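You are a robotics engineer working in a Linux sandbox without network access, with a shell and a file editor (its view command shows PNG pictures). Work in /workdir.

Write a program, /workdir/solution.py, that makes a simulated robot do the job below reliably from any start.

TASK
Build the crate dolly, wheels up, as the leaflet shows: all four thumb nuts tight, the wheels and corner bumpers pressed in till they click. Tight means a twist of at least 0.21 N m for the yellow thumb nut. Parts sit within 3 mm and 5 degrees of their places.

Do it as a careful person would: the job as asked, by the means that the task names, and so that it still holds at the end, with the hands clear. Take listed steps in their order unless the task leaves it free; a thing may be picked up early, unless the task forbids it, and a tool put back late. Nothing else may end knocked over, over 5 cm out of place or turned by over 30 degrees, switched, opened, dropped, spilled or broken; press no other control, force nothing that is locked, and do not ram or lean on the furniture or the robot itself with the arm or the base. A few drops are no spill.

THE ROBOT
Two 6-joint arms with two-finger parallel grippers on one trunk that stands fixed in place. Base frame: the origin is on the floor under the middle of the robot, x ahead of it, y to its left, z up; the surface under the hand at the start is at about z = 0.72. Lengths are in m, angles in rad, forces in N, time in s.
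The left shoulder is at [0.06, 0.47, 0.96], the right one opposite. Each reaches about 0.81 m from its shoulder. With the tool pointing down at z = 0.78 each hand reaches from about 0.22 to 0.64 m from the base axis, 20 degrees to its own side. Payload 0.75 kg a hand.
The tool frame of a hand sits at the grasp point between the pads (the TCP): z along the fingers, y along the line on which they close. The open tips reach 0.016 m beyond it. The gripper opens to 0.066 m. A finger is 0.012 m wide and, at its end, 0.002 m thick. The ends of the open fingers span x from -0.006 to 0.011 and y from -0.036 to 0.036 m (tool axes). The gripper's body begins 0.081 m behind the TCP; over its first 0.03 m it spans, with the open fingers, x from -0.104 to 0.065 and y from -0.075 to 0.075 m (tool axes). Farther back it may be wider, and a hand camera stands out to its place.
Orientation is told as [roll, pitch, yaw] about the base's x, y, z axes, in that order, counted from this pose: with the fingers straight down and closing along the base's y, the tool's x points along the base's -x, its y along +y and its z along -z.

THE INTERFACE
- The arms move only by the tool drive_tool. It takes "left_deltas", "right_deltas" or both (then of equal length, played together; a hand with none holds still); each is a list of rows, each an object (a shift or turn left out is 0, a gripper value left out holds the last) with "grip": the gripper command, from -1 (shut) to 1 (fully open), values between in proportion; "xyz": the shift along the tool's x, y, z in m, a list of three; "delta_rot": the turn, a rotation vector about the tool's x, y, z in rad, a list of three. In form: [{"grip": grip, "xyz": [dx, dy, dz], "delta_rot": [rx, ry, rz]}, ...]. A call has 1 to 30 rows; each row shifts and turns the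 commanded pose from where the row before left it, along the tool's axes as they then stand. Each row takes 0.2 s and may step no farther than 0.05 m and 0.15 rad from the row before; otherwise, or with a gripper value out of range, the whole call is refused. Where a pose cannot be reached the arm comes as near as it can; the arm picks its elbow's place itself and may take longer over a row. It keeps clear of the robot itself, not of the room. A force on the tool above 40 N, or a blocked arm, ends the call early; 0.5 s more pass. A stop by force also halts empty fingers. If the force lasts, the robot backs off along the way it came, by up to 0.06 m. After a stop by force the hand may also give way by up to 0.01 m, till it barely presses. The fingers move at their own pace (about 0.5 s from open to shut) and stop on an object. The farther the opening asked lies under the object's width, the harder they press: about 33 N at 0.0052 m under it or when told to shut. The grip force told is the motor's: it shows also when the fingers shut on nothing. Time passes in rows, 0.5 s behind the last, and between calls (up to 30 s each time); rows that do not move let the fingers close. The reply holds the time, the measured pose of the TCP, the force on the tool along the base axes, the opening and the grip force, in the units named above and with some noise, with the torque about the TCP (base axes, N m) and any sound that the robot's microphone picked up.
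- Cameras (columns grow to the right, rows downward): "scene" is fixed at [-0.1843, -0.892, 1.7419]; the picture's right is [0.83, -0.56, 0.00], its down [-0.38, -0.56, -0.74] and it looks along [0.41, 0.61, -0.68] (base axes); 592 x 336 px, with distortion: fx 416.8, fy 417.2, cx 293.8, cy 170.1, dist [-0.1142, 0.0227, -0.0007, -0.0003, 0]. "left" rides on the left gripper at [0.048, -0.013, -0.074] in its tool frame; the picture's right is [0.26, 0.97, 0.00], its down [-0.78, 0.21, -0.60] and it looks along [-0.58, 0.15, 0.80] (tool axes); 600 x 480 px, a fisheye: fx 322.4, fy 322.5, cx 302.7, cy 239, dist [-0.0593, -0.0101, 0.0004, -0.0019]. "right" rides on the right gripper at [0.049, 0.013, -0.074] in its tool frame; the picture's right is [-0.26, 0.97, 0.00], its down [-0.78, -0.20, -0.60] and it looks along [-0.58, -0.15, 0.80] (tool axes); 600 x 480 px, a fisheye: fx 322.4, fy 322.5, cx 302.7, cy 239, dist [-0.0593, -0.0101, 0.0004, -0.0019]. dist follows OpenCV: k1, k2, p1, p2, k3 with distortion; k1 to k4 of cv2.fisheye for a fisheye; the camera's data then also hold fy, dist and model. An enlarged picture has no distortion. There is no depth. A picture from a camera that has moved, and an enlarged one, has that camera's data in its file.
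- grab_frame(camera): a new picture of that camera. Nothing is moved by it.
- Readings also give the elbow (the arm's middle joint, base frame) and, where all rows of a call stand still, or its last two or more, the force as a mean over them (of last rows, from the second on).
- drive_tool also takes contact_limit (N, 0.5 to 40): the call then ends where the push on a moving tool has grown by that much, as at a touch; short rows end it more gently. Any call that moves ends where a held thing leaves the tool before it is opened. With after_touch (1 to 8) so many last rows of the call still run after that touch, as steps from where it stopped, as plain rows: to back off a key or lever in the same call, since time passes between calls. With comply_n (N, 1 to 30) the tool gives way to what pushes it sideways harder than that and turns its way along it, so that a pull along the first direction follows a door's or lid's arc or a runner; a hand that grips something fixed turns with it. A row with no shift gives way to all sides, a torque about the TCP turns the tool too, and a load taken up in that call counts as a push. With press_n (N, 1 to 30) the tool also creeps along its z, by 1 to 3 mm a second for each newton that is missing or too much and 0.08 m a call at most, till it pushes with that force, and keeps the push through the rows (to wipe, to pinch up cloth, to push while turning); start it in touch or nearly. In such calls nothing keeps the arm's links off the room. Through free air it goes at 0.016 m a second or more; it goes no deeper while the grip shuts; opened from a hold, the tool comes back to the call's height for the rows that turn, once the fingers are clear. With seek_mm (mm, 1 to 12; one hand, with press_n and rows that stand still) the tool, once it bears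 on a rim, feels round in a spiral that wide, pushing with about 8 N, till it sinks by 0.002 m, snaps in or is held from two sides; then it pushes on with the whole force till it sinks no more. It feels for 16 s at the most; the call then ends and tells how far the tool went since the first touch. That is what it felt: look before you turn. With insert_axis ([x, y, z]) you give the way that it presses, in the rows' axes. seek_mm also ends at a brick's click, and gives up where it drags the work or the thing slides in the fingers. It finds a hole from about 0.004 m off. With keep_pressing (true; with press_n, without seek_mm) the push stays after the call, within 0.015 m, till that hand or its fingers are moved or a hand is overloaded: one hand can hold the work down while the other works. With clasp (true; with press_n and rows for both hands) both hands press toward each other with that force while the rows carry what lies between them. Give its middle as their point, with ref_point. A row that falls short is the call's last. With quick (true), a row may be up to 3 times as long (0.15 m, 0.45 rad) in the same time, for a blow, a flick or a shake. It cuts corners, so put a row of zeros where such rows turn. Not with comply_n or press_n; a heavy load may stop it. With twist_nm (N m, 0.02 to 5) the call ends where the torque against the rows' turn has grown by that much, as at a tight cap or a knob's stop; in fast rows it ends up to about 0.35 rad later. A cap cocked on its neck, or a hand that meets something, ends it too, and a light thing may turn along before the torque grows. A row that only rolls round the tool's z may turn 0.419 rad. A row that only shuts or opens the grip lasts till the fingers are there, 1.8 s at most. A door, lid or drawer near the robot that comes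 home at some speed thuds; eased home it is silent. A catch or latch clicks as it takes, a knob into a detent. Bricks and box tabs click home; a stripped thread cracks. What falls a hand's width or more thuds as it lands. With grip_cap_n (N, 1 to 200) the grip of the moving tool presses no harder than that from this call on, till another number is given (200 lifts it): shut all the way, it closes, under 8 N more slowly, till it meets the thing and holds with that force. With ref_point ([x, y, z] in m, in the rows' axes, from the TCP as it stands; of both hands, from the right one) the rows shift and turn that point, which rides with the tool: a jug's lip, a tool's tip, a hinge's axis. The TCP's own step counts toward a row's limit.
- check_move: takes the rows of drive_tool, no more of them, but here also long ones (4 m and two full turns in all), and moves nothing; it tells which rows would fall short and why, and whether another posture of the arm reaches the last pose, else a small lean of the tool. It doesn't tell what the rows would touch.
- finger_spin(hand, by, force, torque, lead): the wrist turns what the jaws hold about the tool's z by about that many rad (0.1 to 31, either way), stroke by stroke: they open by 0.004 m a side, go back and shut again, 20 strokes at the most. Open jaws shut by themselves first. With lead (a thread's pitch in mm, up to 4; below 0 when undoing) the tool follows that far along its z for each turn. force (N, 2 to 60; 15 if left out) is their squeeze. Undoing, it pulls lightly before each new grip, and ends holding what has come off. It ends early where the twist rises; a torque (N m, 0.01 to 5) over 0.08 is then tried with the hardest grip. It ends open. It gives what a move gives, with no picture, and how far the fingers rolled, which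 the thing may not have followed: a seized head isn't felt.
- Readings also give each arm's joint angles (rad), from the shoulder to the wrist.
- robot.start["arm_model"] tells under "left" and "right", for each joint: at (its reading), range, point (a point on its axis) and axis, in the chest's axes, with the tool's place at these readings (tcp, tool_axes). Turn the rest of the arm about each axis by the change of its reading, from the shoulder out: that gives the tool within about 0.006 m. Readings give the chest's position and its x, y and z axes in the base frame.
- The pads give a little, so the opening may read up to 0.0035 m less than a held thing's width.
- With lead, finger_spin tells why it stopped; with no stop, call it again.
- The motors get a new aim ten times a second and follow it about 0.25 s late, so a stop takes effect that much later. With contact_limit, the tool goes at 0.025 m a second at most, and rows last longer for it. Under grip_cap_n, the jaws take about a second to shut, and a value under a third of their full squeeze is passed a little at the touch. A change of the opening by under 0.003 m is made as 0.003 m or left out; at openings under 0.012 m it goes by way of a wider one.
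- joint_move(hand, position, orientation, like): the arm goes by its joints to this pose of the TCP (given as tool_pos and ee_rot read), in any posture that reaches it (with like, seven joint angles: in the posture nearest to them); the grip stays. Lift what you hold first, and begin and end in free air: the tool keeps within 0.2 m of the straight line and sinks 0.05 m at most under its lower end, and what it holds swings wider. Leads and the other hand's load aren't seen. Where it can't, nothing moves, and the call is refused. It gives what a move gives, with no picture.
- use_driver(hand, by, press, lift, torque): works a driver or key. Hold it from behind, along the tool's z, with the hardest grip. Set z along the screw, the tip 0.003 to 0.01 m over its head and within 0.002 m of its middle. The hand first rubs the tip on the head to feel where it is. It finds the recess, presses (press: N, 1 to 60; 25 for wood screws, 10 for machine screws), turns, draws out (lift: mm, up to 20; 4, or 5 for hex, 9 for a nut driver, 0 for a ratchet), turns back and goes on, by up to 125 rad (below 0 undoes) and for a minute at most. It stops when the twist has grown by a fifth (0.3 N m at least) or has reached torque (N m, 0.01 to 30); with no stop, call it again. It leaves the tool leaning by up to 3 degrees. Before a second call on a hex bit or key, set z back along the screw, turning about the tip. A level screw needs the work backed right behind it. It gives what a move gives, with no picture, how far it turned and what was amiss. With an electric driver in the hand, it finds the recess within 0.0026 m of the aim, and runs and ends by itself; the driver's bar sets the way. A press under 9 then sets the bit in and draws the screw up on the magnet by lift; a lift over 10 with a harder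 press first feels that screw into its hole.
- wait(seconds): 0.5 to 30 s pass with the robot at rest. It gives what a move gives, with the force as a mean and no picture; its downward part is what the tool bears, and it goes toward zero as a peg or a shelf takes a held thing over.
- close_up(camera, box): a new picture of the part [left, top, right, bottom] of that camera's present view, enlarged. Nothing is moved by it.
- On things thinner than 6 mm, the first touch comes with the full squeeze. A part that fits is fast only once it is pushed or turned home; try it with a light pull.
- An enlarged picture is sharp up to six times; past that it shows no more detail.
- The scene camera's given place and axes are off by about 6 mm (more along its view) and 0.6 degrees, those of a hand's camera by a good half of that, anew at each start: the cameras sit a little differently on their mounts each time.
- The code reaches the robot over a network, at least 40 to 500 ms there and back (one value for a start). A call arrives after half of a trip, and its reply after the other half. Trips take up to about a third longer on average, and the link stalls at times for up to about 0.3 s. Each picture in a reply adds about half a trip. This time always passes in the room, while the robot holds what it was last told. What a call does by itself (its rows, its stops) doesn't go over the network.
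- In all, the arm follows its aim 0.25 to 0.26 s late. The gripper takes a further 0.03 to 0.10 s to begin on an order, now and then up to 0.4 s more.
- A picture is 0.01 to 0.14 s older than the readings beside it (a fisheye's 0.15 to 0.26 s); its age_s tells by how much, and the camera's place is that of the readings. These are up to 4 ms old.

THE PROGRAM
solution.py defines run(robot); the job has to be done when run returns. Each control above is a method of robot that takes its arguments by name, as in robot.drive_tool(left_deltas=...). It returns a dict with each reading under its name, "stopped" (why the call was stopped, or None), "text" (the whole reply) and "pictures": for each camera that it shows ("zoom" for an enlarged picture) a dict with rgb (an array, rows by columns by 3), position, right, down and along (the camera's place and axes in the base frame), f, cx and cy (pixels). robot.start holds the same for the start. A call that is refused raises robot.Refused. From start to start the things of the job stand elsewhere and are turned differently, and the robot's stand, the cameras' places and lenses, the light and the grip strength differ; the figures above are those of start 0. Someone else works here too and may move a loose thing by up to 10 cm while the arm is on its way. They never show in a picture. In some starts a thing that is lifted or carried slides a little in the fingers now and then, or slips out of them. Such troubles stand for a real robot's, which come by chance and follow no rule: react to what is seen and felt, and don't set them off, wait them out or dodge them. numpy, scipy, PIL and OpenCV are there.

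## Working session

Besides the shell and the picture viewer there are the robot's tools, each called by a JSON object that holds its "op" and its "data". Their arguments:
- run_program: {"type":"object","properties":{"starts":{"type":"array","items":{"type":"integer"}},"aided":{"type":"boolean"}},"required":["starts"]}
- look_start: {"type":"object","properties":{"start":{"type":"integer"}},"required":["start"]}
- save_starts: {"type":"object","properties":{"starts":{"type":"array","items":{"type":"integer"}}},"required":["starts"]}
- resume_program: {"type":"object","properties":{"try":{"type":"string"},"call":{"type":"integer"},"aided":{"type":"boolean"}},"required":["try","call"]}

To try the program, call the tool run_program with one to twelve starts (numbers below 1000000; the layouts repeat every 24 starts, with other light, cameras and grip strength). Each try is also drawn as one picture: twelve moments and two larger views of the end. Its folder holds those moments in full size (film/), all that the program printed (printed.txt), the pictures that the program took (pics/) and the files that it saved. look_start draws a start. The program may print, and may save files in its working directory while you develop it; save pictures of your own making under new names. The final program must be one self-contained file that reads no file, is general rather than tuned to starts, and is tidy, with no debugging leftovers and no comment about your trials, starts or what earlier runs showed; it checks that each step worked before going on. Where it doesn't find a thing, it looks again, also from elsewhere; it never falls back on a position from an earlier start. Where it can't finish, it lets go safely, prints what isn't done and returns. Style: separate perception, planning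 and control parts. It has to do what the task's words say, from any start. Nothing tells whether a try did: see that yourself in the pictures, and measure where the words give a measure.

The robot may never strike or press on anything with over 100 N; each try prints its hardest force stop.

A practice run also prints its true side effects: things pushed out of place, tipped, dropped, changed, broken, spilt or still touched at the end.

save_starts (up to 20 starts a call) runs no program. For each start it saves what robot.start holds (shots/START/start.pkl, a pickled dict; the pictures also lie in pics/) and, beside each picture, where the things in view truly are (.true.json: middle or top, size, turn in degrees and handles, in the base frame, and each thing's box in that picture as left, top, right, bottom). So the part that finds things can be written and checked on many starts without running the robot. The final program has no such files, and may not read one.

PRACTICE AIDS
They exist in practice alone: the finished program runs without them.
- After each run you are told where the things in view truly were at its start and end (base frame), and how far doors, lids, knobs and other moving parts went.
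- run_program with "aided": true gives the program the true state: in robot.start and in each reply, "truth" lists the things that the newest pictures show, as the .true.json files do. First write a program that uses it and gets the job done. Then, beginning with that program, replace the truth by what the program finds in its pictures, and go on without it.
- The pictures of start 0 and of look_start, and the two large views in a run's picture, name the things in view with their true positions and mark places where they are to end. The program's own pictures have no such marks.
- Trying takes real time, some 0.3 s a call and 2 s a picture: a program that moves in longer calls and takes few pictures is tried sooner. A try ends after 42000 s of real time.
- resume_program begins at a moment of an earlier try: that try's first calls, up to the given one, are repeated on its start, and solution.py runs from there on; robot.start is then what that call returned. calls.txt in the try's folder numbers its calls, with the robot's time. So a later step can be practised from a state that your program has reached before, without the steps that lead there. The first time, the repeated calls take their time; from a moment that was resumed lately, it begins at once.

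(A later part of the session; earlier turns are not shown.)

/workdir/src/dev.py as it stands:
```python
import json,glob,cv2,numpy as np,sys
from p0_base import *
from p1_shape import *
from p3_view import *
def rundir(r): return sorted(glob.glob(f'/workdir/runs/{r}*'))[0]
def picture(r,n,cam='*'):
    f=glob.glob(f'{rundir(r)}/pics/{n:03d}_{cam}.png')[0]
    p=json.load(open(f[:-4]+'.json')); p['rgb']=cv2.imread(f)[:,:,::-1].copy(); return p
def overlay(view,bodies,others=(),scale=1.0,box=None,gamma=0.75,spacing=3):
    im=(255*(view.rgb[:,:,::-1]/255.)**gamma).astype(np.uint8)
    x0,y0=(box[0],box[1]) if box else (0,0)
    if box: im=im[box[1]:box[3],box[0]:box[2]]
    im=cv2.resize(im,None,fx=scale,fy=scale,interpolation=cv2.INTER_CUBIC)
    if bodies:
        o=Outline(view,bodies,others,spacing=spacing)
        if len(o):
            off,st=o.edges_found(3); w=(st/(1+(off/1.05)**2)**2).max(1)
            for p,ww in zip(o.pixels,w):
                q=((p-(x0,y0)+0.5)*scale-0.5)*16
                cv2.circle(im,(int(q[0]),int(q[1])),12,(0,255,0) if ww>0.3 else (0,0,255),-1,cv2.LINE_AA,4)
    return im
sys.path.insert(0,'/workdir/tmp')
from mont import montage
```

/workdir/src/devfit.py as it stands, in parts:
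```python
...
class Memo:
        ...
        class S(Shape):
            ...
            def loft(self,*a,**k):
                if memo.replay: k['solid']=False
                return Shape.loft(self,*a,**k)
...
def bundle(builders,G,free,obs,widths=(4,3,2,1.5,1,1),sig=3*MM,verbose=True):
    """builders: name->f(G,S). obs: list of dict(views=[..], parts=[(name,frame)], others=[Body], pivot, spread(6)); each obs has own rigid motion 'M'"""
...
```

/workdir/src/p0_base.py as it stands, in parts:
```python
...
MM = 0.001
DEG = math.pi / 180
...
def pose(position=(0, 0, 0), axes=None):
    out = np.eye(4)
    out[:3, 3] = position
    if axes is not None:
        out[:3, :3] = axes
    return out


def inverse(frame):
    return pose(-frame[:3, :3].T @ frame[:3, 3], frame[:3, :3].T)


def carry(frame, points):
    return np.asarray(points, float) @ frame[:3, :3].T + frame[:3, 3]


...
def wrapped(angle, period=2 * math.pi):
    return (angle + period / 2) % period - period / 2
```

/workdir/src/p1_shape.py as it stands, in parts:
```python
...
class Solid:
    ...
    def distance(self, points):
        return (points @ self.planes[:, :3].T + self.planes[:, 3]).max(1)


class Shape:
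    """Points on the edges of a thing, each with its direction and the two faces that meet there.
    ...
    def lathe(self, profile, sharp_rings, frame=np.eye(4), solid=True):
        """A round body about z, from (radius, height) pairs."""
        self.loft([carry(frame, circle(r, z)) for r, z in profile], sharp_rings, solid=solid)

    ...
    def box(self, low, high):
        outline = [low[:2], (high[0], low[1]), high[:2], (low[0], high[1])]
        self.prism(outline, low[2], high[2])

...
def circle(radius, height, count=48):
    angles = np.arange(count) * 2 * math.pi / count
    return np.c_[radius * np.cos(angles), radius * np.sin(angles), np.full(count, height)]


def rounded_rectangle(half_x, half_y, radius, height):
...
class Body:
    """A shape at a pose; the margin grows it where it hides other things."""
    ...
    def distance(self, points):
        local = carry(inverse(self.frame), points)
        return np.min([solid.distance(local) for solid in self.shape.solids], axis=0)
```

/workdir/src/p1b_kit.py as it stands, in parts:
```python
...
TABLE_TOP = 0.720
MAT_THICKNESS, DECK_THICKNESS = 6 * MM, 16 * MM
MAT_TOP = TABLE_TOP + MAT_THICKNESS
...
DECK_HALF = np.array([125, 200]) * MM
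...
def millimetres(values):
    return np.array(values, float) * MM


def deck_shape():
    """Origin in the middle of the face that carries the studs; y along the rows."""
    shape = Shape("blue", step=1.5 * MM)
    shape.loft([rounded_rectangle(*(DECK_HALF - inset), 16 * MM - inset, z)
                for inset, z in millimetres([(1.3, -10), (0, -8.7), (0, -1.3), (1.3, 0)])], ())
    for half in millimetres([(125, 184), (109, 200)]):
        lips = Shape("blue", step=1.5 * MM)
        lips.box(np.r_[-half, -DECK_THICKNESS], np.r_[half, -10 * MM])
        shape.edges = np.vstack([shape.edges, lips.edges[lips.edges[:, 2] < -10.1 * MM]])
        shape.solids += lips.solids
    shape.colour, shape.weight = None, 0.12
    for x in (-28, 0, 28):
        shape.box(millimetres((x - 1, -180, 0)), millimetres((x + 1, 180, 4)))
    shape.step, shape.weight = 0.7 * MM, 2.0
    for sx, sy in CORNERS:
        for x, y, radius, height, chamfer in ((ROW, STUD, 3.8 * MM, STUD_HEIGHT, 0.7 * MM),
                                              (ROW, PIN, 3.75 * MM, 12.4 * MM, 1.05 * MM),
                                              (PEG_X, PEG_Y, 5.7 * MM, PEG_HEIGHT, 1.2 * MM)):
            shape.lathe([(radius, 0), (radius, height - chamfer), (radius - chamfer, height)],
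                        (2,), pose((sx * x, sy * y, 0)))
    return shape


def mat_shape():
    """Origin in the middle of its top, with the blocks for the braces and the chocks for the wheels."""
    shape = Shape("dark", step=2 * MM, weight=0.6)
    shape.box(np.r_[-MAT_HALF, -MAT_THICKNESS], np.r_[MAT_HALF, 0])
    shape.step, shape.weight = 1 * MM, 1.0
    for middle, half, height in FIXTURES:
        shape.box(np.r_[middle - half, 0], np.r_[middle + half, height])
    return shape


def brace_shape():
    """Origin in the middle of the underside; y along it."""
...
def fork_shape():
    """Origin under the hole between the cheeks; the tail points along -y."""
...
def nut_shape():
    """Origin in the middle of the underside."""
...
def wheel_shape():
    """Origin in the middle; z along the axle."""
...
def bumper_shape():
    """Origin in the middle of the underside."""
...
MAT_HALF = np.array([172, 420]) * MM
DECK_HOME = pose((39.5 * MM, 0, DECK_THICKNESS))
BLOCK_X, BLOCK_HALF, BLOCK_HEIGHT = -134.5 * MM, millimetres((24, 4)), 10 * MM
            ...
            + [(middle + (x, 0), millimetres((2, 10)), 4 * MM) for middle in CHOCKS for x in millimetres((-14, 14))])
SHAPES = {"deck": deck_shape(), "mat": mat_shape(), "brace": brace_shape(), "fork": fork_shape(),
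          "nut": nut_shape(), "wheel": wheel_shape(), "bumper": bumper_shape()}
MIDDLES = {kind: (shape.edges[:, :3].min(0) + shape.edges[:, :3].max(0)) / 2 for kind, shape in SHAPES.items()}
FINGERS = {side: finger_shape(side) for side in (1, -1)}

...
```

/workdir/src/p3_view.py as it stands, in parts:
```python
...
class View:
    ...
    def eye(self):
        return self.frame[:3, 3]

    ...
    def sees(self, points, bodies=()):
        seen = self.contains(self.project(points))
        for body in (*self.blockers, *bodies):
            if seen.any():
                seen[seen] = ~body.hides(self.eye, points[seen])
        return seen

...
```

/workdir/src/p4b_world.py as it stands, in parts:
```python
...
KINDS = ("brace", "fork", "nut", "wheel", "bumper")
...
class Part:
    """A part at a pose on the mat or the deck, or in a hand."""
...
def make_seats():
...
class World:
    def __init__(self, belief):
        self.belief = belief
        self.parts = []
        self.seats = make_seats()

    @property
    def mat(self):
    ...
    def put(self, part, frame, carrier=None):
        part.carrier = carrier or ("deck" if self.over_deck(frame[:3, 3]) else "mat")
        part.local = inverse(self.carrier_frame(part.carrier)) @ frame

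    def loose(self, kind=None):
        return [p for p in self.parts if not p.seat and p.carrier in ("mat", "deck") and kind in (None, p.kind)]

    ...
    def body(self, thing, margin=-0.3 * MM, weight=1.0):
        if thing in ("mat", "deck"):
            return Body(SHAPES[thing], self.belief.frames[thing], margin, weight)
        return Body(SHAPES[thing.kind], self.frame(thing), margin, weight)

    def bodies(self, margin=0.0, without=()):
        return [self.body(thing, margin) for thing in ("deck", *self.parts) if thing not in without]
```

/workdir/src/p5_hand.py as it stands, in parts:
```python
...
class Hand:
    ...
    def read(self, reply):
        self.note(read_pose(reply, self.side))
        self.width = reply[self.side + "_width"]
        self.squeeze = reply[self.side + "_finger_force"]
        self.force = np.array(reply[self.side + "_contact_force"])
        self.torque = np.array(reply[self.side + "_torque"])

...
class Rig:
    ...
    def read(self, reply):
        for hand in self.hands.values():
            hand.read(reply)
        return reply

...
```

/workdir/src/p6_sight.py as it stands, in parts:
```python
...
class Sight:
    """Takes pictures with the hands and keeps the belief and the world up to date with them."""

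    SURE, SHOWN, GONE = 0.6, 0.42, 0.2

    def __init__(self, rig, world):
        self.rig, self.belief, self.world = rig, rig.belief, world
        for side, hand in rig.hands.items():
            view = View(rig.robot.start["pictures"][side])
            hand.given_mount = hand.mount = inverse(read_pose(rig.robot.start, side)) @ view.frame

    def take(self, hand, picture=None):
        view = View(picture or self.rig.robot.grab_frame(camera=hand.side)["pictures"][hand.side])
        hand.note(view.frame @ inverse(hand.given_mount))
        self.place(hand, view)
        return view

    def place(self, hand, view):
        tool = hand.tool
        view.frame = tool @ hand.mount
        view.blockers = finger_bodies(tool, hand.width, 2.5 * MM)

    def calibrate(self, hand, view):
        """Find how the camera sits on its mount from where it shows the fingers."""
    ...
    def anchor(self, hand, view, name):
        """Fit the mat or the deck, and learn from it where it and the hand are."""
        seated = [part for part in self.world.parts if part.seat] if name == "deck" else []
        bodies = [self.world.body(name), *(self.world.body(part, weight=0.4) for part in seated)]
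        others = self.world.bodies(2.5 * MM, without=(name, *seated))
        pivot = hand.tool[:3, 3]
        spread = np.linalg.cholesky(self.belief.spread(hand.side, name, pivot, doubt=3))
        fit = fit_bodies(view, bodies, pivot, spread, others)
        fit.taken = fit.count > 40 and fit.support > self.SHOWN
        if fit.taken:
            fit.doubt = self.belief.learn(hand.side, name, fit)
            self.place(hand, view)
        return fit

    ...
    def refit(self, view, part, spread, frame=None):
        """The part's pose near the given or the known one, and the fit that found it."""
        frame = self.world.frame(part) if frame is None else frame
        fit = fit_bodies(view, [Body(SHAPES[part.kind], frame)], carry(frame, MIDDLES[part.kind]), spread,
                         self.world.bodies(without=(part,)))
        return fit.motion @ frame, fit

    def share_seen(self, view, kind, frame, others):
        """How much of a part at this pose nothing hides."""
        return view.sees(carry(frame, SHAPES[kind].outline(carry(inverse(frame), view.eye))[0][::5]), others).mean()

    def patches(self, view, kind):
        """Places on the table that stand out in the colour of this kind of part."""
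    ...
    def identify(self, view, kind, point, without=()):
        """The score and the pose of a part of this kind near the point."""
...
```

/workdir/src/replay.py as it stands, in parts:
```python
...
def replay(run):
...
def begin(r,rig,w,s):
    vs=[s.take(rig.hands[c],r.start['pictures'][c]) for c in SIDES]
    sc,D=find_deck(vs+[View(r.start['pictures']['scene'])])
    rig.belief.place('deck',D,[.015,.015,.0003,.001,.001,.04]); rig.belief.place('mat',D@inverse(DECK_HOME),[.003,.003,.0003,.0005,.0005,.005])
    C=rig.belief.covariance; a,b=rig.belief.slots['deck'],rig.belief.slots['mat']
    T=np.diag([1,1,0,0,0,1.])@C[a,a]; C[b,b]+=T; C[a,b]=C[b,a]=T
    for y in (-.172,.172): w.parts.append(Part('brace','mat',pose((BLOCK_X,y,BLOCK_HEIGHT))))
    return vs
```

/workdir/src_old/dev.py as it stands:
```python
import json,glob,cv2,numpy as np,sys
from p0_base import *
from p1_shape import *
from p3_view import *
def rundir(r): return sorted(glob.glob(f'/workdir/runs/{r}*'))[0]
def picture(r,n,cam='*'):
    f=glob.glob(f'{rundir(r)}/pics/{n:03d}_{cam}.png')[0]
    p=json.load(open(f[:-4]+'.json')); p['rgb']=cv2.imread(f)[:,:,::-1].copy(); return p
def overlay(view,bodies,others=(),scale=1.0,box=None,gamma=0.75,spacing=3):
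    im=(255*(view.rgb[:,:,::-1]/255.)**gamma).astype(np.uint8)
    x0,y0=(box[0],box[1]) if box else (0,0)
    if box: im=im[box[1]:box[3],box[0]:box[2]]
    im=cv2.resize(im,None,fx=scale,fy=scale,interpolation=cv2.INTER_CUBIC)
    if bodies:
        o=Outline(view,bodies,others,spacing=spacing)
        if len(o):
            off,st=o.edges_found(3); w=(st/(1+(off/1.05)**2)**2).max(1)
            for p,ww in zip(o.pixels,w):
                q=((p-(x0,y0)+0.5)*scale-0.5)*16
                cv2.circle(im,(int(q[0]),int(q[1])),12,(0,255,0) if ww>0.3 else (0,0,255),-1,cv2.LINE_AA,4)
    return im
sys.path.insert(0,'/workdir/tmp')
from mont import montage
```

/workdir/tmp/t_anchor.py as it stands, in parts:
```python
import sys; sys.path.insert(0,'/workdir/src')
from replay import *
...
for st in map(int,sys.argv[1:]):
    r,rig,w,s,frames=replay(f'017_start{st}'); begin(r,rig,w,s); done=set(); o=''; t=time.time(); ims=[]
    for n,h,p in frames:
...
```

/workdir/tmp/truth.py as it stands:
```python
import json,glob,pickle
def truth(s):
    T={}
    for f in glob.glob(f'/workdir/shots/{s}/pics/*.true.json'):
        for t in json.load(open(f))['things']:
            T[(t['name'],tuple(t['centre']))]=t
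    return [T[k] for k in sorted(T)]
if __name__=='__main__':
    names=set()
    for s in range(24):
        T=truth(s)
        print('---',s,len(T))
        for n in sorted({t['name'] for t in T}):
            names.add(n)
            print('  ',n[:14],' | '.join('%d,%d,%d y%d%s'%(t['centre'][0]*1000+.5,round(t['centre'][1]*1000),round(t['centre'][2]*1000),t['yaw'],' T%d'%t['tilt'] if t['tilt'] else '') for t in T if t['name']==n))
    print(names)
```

View /workdir/tmp/a.png

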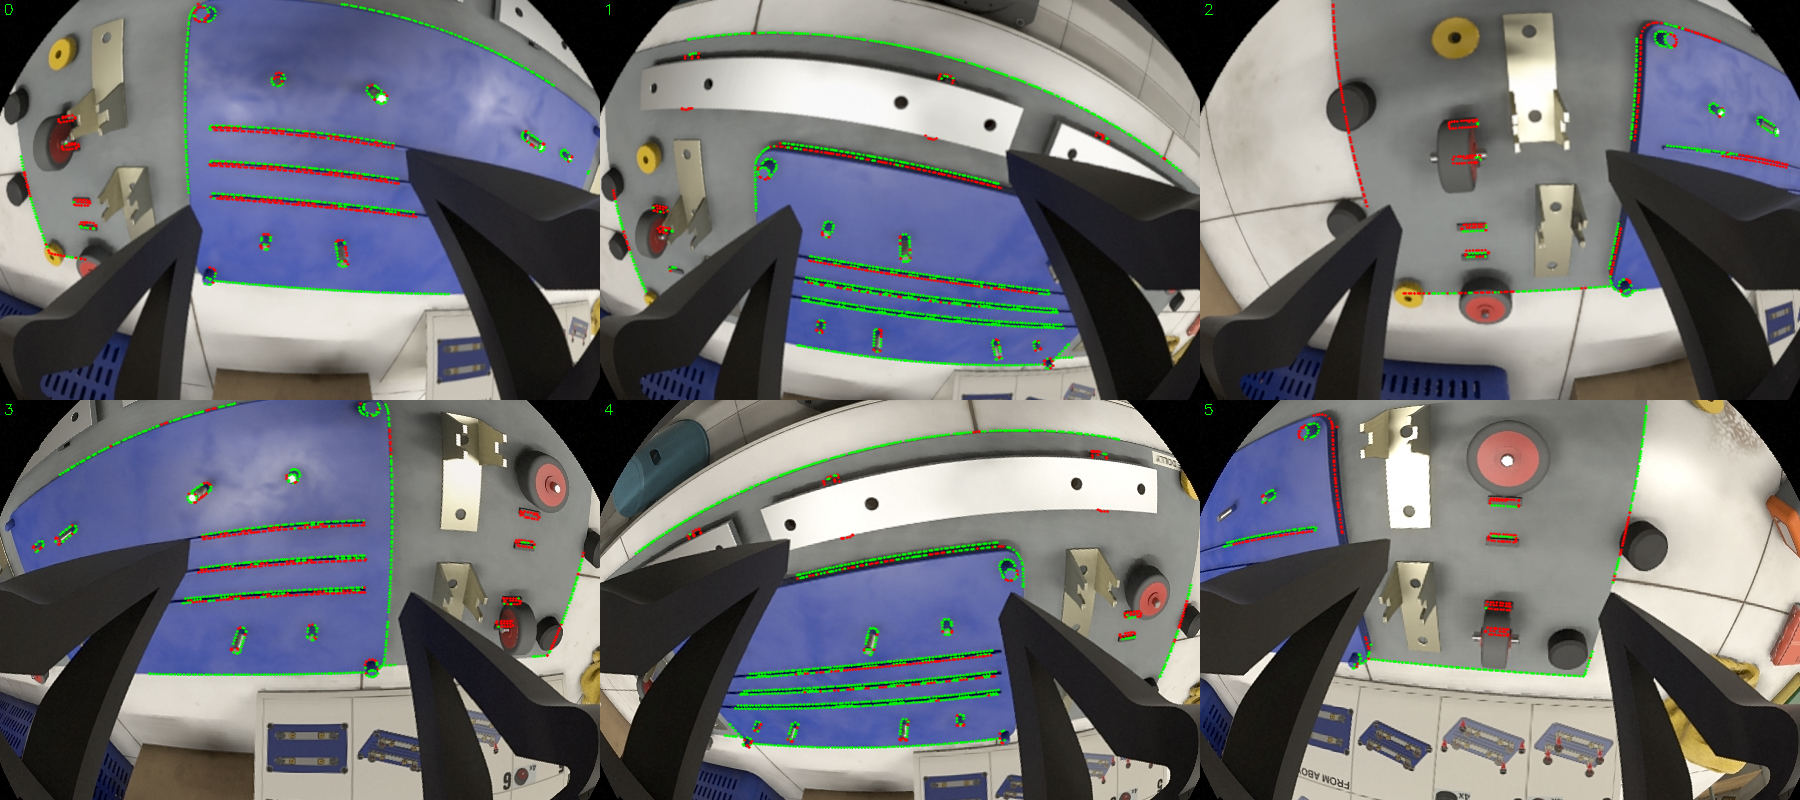

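```bash
cd /workdir && cat > tmp/t_bundle.py <<'E'
import sys; sys.path.insert(0,'/workdir/src')
from replay import *
from devfit import bundle
def deck(g,S=Shape):
    s=S("blue",1.5*MM); H=np.array([g['hx'],g['hy']])
    s.loft([rounded_rectangle(*(H-i),g['r']-i,z) for i,z in [(0,-g['t']),(0,-g['c']),(g['c'],0)]],())
    e=s.edges; s.edges=e[(e[:,2]>-g['t']+1e-6)|((np.abs(e[:,3])>.05)&(np.abs(e[:,4])>.05))]
    for half in (np.array([g['hx']-g['li'],g['ly']]),np.array([g['lx'],g['hy']-g['li']])):
        n=len(s.edges); s.box(np.r_[-half,-g['lz']],np.r_[half,-g['t']]); s.edges=s.edges[(np.arange(len(s.edges))<n)|(s.edges[:,2]<-g['t']-1e-6)]
    s.colour=None
    for x in (-g['ribx'],0,g['ribx']): s.box((x-g['ribw'],-g['ribl'],0),(x+g['ribw'],g['ribl'],g['ribh']))
    s.step=.7*MM
    for sx,sy in CORNERS:
        for nm,x,y in (('stud',ROW,STUD),('pin',ROW,PIN),('peg',g['pegx'],g['pegy'])):
            R,h,ch=g[nm+'r'],g[nm+'h'],g[nm+'c']
            s.lathe([(R,0),(R,h-ch),(R-ch,h)],(2,),pose((sx*x,sy*y,0)))
    return s
def mat(g,S=Shape):
    s=S("dark",2*MM); s.box((g['mx0'],-g['my'],-.006),(g['mx1'],g['my'],0)); s.step=MM
    for y in (-g['by2'],-g['by1'],g['by1'],g['by2']): s.box((g['bx']-g['bl'],y-g['bw'],0),(g['bx']+g['bl'],y+g['bw'],.010))
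    for x in (g['cx1'],g['cx2']):
        for y in (-g['cy'],g['cy']):
            for d in (-g['cd'],g['cd']): s.box((x+d-g['cw'],y-g['cl'],0),(x+d+g['cw'],y+g['cl'],g['ch']))
    return s
G={k:v*MM for k,v in dict(hx=125,hy=200,r=16,t=9.5,c=1.3,li=0,lx=109,ly=184,lz=16,ribx=28,ribw=1,ribl=184,ribh=4,pegx=112,pegy=187,studr=3.8,studh=26,studc=.7,pinr=3.75,pinh=12.4,pinc=1.05,pegr=5.7,pegh=12.8,pegc=1.2,
  mx0=-172,mx1=172,my=420,by1=72,by2=272,bx=-134.5,bl=22,bw=4,cx1=15.5,cx2=105.5,cy=328,cd=14,cw=2,cl=10,ch=4).items()}
obs=[]
for run in ['017_start25','017_start29','017_start34','017_start31','016_start0']:
    r,rig,w,s,frames=replay(run); begin(r,rig,w,s); done=set()
    for n,h,p in frames:
        if run[:3]=='016' and n>100: break
        if run[:3]=='016' and 16<n<80: continue
        if run[:3]=='016' and n>=80: w.parts=[Part('brace','deck',pose((-ROW,0,0))),Part('brace','deck',pose((-.012,.06,.004)))]
        v=s.take(h,p)
        if h.side not in done: s.calibrate(h,v); done.add(h.side)
        fs=[s.anchor(h,v,name) for name in ('deck','mat')]
        if fs[0].taken and fs[0].count>150:
            v._cache={}; obs.append(dict(views=[v],parts=[('deck',w.deck),('mat',w.deck@inverse(DECK_HOME))],others=w.bodies(3*MM,without=('deck',)),pivot=w.deck[:3,3],spread=[.003]*3+[.01]*3))
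print(len(obs))
free=[k for k in G if k not in('lz',)]
G=bundle({'deck':deck,'mat':mat},G,free,obs,widths=(3,2,1.5,1,1))
E
OPENBLAS_NUM_THREADS=1 timeout 550 python3 tmp/t_bundle.py
```

```text
44
hx=124.48(0.07) hy=199.81(0.08) r=16.45(0.20) t=10.43(0.23) c=0.38(0.11) li=0.36(0.06) lx=108.72(0.75) ly=183.72(0.54) ribx=28.16(0.02) ribw=0.37(0.02) ribl=179.48(0.20) ribh=3.89(0.06) pegx=111.78(0.07) pegy=186.95(0.08) studr=3.10(0.04) studh=27.22(0.13) studc=0.27(0.10) pinr=3.18(0.05) pinh=13.34(0.14) pinc=0.68(0.10) pegr=5.34(0.04) pegh=12.97(0.11) pegc=0.99(0.07) mx0=-172.36(0.11) mx1=171.66(0.12) my=419.56(0.19) by1=69.95(0.11) by2=270.06(0.15) bx=-135.05(0.11) bl=22.75(0.07) bw=4.70(0.05) cx1=15.07(0.08) cx2=105.22(0.10) cy=328.17(0.15) cd=16.55(0.04) cw=2.80(0.05) cl=11.67(0.07) ch=4.05(0.13)
support 0.56 0.47 0.49 0.50 0.51 0.53 0.44 0.45 0.48 0.51 0.38 0.39 0.45 0.48 0.44 0.52 rms 0.25464976462245936
```

```bash
cd /workdir && python3 - <<'E'
p='/workdir/src/p1b_kit.py'; s=open(p).read()
a=s.index('    shape = Shape("blue", step=1.5 * MM)\n    shape.loft'); b=s.index('    shape.step, shape.weight = 0.7 * MM, 2.0')
s=s[:a]+'''    shape = Shape("blue", step=1.5 * MM)
    shape.loft([rounded_rectangle(*(DECK_HALF - inset), 16 * MM - inset, z)
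                for inset, z in ((0, -SLAB), (0, -0.8 * MM), (0.8 * MM, 0))], ())
    on_corner = (np.abs(shape.edges[:, :2]) > DECK_HALF - 16 * MM).all(1)
    shape.edges = shape.edges[on_corner | (shape.edges[:, 2] > -0.99 * SLAB)]
    for half in DECK_HALF - 16 * MM * np.eye(2):
        lips = Shape("blue", step=1.5 * MM)
        lips.box(np.r_[-half, -DECK_THICKNESS], np.r_[half, -SLAB])
        shape.edges = np.vstack([shape.edges, lips.edges[lips.edges[:, 2] < -1.01 * SLAB]])
        shape.solids += lips.solids
    shape.colour, shape.weight = None, 0.12
    for x in (-28, 0, 28):
        shape.box(millimetres((x - 0.6, -180, 0)), millimetres((x + 0.6, 180, 4)))
'''+s[b:]
s=s.replace('MAT_THICKNESS, DECK_THICKNESS = 6 * MM, 16 * MM','MAT_THICKNESS, DECK_THICKNESS, SLAB = 6 * MM, 16 * MM, 10 * MM')
a=s.index('DECK_HOME ='); b=s.index('SHAPES = {')
s=s[:a]+'''DECK_HOME = pose((40 * MM, 0, DECK_THICKNESS))
BLOCK_X, BLOCK_HALF, BLOCK_HEIGHT = -135 * MM, millimetres((23, 4.8)), 10 * MM
BLOCK_YS = millimetres((-270, -70, 70, 270))
CHOCKS = millimetres([(x, y) for x in (15, 105) for y in (-328, 328)])
FIXTURES = ([(np.array([BLOCK_X, y]), BLOCK_HALF, BLOCK_HEIGHT) for y in BLOCK_YS]
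            + [(middle + (x, 0), millimetres((2.9, 11.8)), 4 * MM)
               for middle in CHOCKS for x in millimetres((-16.5, 16.5))])
'''+s[b:]
s=s.replace('''    shape.step, shape.weight = 1 * MM, 1.0
    for middle''','''    shape.step, shape.weight = 1 * MM, 0.5
    for middle''')
open(p,'w').write(s)
p='/workdir/src/p6_sight.py'; s=open(p).read()
s+='''
    def recheck(self, view, part):
        """Refit a loose part that should be in plain view, and forget it if it is not there."""
        frame = self.world.frame(part)
        if np.linalg.norm(frame[:3, 3] - view.eye) > self.RANGE:
            return
        share = self.share_seen(view, part.kind, frame, self.world.bodies(without=(part,)))
        if share > (0.4 if part.kind == "brace" else 0.75):
            frame, fit = self.refit(view, part, np.array([2.5 * MM, 2.5 * MM, 1 * MM, 0.02, 0.02, 0.04]))
            if fit.support < self.GONE:
                self.world.forget(part)
            elif fit.support * share > 0.85 * part.score:
                self.world.put(part, frame)
                part.score = max(part.score, fit.support * share)

    def admit(self, kind, score, frame):
        """Add a part that was found, unless a surer one is in that place."""
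        new = Body(SHAPES[kind], frame)
        rivals = [part for part in self.world.parts if part.carrier in ("mat", "deck") and min(
            new.distance(carry(self.world.frame(part), CORES[part.kind])).min(),
            self.world.body(part).distance(carry(frame, CORES[kind])).min()) < 0]
        if all(not part.seat and part.score < score for part in rivals):
            part = Part(kind, "mat", frame, score)
            self.world.put(part, frame)
            self.world.parts = [other for other in self.world.parts if other not in rivals] + [part]
            return part

    def scan(self, view, kinds=KINDS[1:]):
        """Bring the list of loose parts up to date with a view."""
        for part in self.world.loose():
            self.recheck(view, part)
        for kind in kinds:
            for point in self.patches(view, kind):
                unsure = [part for part in self.world.loose() if part.score < self.SURE]
                known = self.world.bodies(5 * MM, without=(*unsure, "deck"))
                if kind == "bumper":
                    known.append(Body(SHAPES["fixtures"], self.world.mat, 8 * MM))
                if np.linalg.norm(point - view.eye) < self.RANGE and view.sees(point[None], known)[0]:
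                    score, frame = self.identify(view, kind, point, without=unsure)
                    if score > self.SHOWN:
                        self.admit(kind, score, frame)
'''
s=s.replace('''    SURE, SHOWN, GONE = 0.6, 0.42, 0.2
''','''    SURE, SHOWN, GONE = 0.6, 0.42, 0.2
    RANGE = 0.36
''')
s=s.replace('''        fit.taken = fit.count > 40 and fit.support > self.SHOWN''','''        fit.taken = fit.count > 40 and fit.support > 0.36''')
open(p,'w').write(s)
p='/workdir/src/p4b_world.py'; s=open(p).read()
s=s.replace('''    def loose(''','''    def forget(self, part):
        self.parts.remove(part)
        self.last_seen[part.kind] = self.frame(part)[:3, 3]

    def loose(''')
s=s.replace('''        self.seats = make_seats()
''','''        self.seats = make_seats()
        self.last_seen = {}
''')
open(p,'w').write(s)
p='/workdir/src/p1b_kit.py'; s=open(p).read()
s=s.replace('''def mat_shape():
    """Origin in the middle of its top, with the blocks for the braces and the chocks for the wheels."""
    shape = Shape("dark", step=2 * MM, weight=0.6)
    shape.box(np.r_[-MAT_HALF, -MAT_THICKNESS], np.r_[MAT_HALF, 0])
    shape.step, shape.weight = 1 * MM, 0.5
    for middle, half, height in FIXTURES:
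        shape.box(np.r_[middle - half, 0], np.r_[middle + half, height])
    return shape
''','''def fixtures_shape():
    """The blocks for the braces and the chocks for the wheels, from the middle of the mat's top."""
    shape = Shape("dark", weight=0.5)
    for middle, half, height in FIXTURES:
        shape.box(np.r_[middle - half, 0], np.r_[middle + half, height])
    return shape


def mat_shape():
    shape = fixtures_shape()
    shape.step, shape.weight = 2 * MM, 0.6
    shape.box(np.r_[-MAT_HALF, -MAT_THICKNESS], np.r_[MAT_HALF, 0])
    return shape
''')
s=s.replace('''SHAPES = {"deck": deck_shape(), "mat": mat_shape(), "brace": brace_shape(), "fork": fork_shape(),
          "nut": nut_shape(), "wheel": wheel_shape(), "bumper": bumper_shape()}''','''SHAPES = {"deck": deck_shape(), "mat": mat_shape(), "fixtures": fixtures_shape(), "brace": brace_shape(),
          "fork": fork_shape(), "nut": nut_shape(), "wheel": wheel_shape(), "bumper": bumper_shape()}''')
s=s.replace('''FINGERS = {''','''CORES = {"brace": millimetres([(0, y, 4) for y in range(-140, 141, 20)]),
         "fork": millimetres([(0, y, 1.5) for y in range(-65, 11, 15)] + [(x, 0, 17) for x in (-15, 15)]),
         "nut": millimetres([(0, 0, 11), *circle(9, 11, 6)]),
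         "wheel": millimetres([(0, 0, 0), *circle(17, 0, 8)]),
         "bumper": millimetres([(0, 0, 10), *circle(11, 10, 6)])}
FINGERS = {''')
open(p,'w').write(s)
E
sed -i 's/for y in (-.172,.172)/for y in (-.172,.172)/' src/replay.py
cat > tmp/t_scan.py <<'E'
import sys; sys.path.insert(0,'/workdir/src')
from replay import *
from truth import truth
OFF={0:(0,0),2:(0,0),9:(0,0),11:(0,0),17:(0,0),1:(0,-.05),4:(0,.05),20:(0,.05),13:(0,-.1),3:(.05,.05),7:(.05,.05),12:(.05,.05),15:(.05,.05),16:(.05,.05),21:(.05,0),23:(.05,0),8:(.05,-.05),22:(.05,-.05),6:(.05,-.1),5:(.1,.05),14:(.1,.05),18:(.1,.1),19:(.1,-.05),10:(.1,-.1)}
for st in map(int,sys.argv[1:]):
    r,rig,w,s,frames=replay(f'017_start{st}'); begin(r,rig,w,s); done=set(); t=time.time(); ims=[]
    for n,h,p in frames:
        v=s.take(h,p)
        if h.side not in done: f=s.calibrate(h,v); done.add(h.side)
        for name in ('deck','mat'): f=s.anchor(h,v,name)
        s.scan(v)
        ims.append(overlay(v,w.bodies(without=('deck',)),[w.body('deck')])[:400])
    M=pose((.441+OFF[st%24][0],-.03+OFF[st%24][1],.726))@inverse(w.mat); T=truth(st%24); o=''; used=set()
    for k in KINDS:
        o+=' | '+k
        for p in w.loose(k):
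            F=M@w.frame(p); c=carry(F,MIDDLES[k]); tilt=math.degrees(math.acos(np.clip(F[2,2],-1,1)))
            m=[(np.linalg.norm(np.array(x['centre'])-c),i) for i,x in enumerate(T) if k in x['name'].replace('wheel fork','fork')]
            e=min(m); 
            if e[0]<.02:
                used.add(e[1]); x=T[e[1]]; o+=' %.2f/%.0f'%(p.score,e[0]*1000)
                if k=='fork':
                    dy=wrapped(math.atan2(F[1,0],F[0,0])-(x['yaw']+180)*DEG)/DEG
                    if abs(dy)>3: o+='YAW%.0f'%dy
                if k!='wheel' and abs(tilt-x['tilt'])>4: o+='T%.0f(%.0f)'%(tilt,x['tilt'])
            else: o+=' %.2f@%d,%d,%dT%.0f'%(p.score,*(c*1000),tilt)
    print(st,'%.0fs'%(time.time()-t),[len(w.loose(k)) for k in KINDS],o,'MISSED',[(x['name'],x['centre']) for i,x in enumerate(T) if i not in used],flush=True)
    pickle.dump((w.mat,[(p.kind,p.local) for p in w.parts]),open(f'/workdir/tmp/layout{st%24}.pkl','wb'))
    pickle.dump(ims,open('/workdir/tmp/ims.pkl','wb'))
E
export OPENBLAS_NUM_THREADS=1; (python3 tmp/t_scan.py 24 25 26 27 28 29 > tmp/o1.txt 2>&1 &  python3 tmp/t_scan.py 30 31 32 33 34 35 > tmp/o2.txt 2>&1; wait); cat tmp/o1.txt tmp/o2.txt
```

```text
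24 32s [2, 4, 4, 4, 5]  | brace 0.63/2 0.66/0 | fork 0.50/1 0.54/1 0.51/1 0.43/1 | nut 0.73/2 0.69/3 0.70/3 0.72/3 | wheel 0.70/1 0.69@580,-352,745T1 0.75/1 0.75/1 | bumper 0.43@219,-380,738T91 0.87/2 0.87@523,-456,728T9 0.96/1 0.81/1 MISSED []
25 29s [2, 4, 4, 4, 10]  | brace 0.73/1 0.62/2 | fork 0.56/1 0.58/0 0.50/1 0.58/1 | nut 0.79/1 0.79/2T5(0) 0.84/1 0.79/2 | wheel 0.75/0 0.79@544,-395,746T1 0.86/1 0.78/2 | bumper 0.48@277,47,743T85 0.44@225,-318,737T90 0.44@220,-508,737T92 0.46@220,-551,738T89 0.44@224,-384,737T90 0.79/3 0.80@441,-510,731T8 0.96/1 0.43@220,26,738T90 0.96/4 MISSED []
26 28s [2, 3, 4, 4, 10]  | brace 0.68/2 0.68/3 | fork 0.56/1 0.50/1 0.72/1 | nut 0.77/2 0.74/2 0.75/1 0.76/2 | wheel 0.75/1 0.61@546,-358,751T91 0.64/1 0.81/2 | bumper 0.97@270,-473,726T1 0.47@219,-272,737T89 0.50@220,-537,738T89 0.50@220,-366,738T90 0.47@224,-179,738T89 0.93/2 0.46@219,-152,738T90 0.93/4 0.42@219,323,737T90 0.95/1 MISSED [('wheel fork', [0.542, -0.288, 0.747])]
27 26s [2, 4, 4, 4, 7]  | brace 0.73/1 0.78/1 | fork 0.57/1 0.58/1 0.49/2 0.65/2 | nut 0.83/1 0.77/1 0.81/2 0.76/3 | wheel 0.79/2 0.72@675,-314,739T35 0.74/2 0.81/2 | bumper 0.52@323,-268,743T104 0.97@482,-409,733T13 0.99/1 0.47@540,-610,738T89 0.55@323,153,742T105 0.95/3 0.91/2 MISSED []
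28 24s [1, 4, 4, 4, 8]  | brace 0.67/1 | fork 0.51/1 0.52/0 0.63/1 0.52/1 | nut 0.69/2 0.76/1 0.74/1 0.80/2 | wheel 0.78/2 0.65@625,-301,737T36 0.75/1 0.83/1 | bumper 0.43@220,-127,737T89 0.70/1 0.76@528,-408,734T16 0.42@277,-389,743T94 0.45@219,109,737T90 0.42@220,-40,738T89 0.92/2 0.88/2 MISSED [('dolly brace', [0.307, 0.192, 0.74])]
29 28s [2, 6, 3, 4, 8]  | brace 0.81/2 0.86/1 | fork 0.51/1 0.52/1 0.52/2 0.43@328,188,735T89 0.52@286,296,736T92 0.47/1 | nut 0.76/1 0.74/1 0.83/1 | wheel 0.70/1 0.68@646,-308,750T90 0.79/2 0.72/1 | bumper 0.62@380,-374,742T21 0.53@239,-94,738T90 0.42@236,-226,737T90 0.90@456,-434,729T1 0.87/1 0.95/2 0.46@233,259,737T90 0.95/1 MISSED [('yellow thumb nut', [0.391, -0.382, 0.734])]
30 27s [2, 4, 4, 4, 8]  | brace 0.80/1 0.65/1 | fork 0.65/1 0.46/1 0.56/2 0.54/1 | nut 0.80/2 0.75/1 0.87/2 0.76/1 | wheel 0.72/1 0.82/1 0.70/1 0.86@436,307,739T0 | bumper 0.94@446,-522,736T0 0.48@322,-250,745T106 0.48@259,-714,737T90 0.89/1 0.57@323,169,744T75 0.95/1 0.42@232,276,738T90 0.86/3 MISSED []
31 28s [2, 5, 4, 4, 10]  | brace 0.85/1 0.76/1 | fork 0.57/1 0.57/1 0.58/2 0.55@529,492,736T89 0.44/1 | nut 0.86/1 0.76/2 0.80/2 0.68/3 | wheel 0.78/1 0.76@633,-306,745T0 0.68/1 0.78/2 | bumper 0.50@322,-94,745T75 0.44@234,-82,738T89 0.90/2 0.43@259,-535,737T88 0.95@518,-412,732T7 0.97/1 0.44@323,206,743T75 0.44@235,248,738T90 0.43@269,568,737T92 0.85/1 MISSED []
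32 24s [2, 4, 4, 4, 5]  | brace 0.67/1 0.53/1 | fork 0.56/1 0.58/2 0.46/1 0.48/1 | nut 0.77/1 0.70/2 0.43/2 0.66/2 | wheel 0.72/1 0.79@697,-392,737T1 0.65/2 0.72/2 | bumper 0.44@229,-309,738T91 0.92/3 0.93@630,-473,736T1 0.80/4 0.85/1 MISSED []
33 28s [2, 4, 4, 4, 11]  | brace 0.63/1 0.70/1 | fork 0.58/1 0.55/1 0.59/1 0.46/1 | nut 0.72/1 0.66/1 0.73/2 0.69/1 | wheel 0.71/1 0.61@547,-358,750T90 0.75/2 0.77/2 | bumper 0.43@219,-135,737T89 0.78/2 0.46@219,-513,737T91 0.55@224,-165,738T90 0.43@220,-328,738T89 0.51@275,-155,742T101 0.49@276,-232,741T79 0.85@407,-481,728T1 0.89/1 0.90/2T5(0) 0.45@220,463,738T89 MISSED []
34 26s [2, 5, 5, 4, 5]  | brace 0.70/1 0.82/2 | fork 0.53/1 0.55/2 0.42@327,213,736T89 0.49/3 0.50/1 | nut 0.74/1 0.78/1T5(0) 0.78/2 0.77/1 0.50@627,648,731T38 | wheel 0.78/1 0.67@646,-458,750T90 0.84/2 0.69/2 | bumper 0.43@300,14,738T90 0.96/2 0.87@567,-559,731T11 0.93/2 0.80/2 MISSED []
35 26s [2, 4, 4, 4, 9]  | brace 0.69/1 0.59/1 | fork 0.67/1 0.56/0 0.60/1 0.50/2 | nut 0.81/1 0.67/1T6(0) 0.82/0 0.76/3 | wheel 0.62/1 0.78@604,-350,744T0 0.83/2 0.65/1 | bumper 0.76@516,-471,730T1 0.43@220,-583,738T90 0.95/2 0.98/2 0.45@220,62,737T89 0.48@220,-157,738T90 0.46@220,143,738T89 0.54@225,388,737T90 0.69/2T16(11) MISSED []
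```

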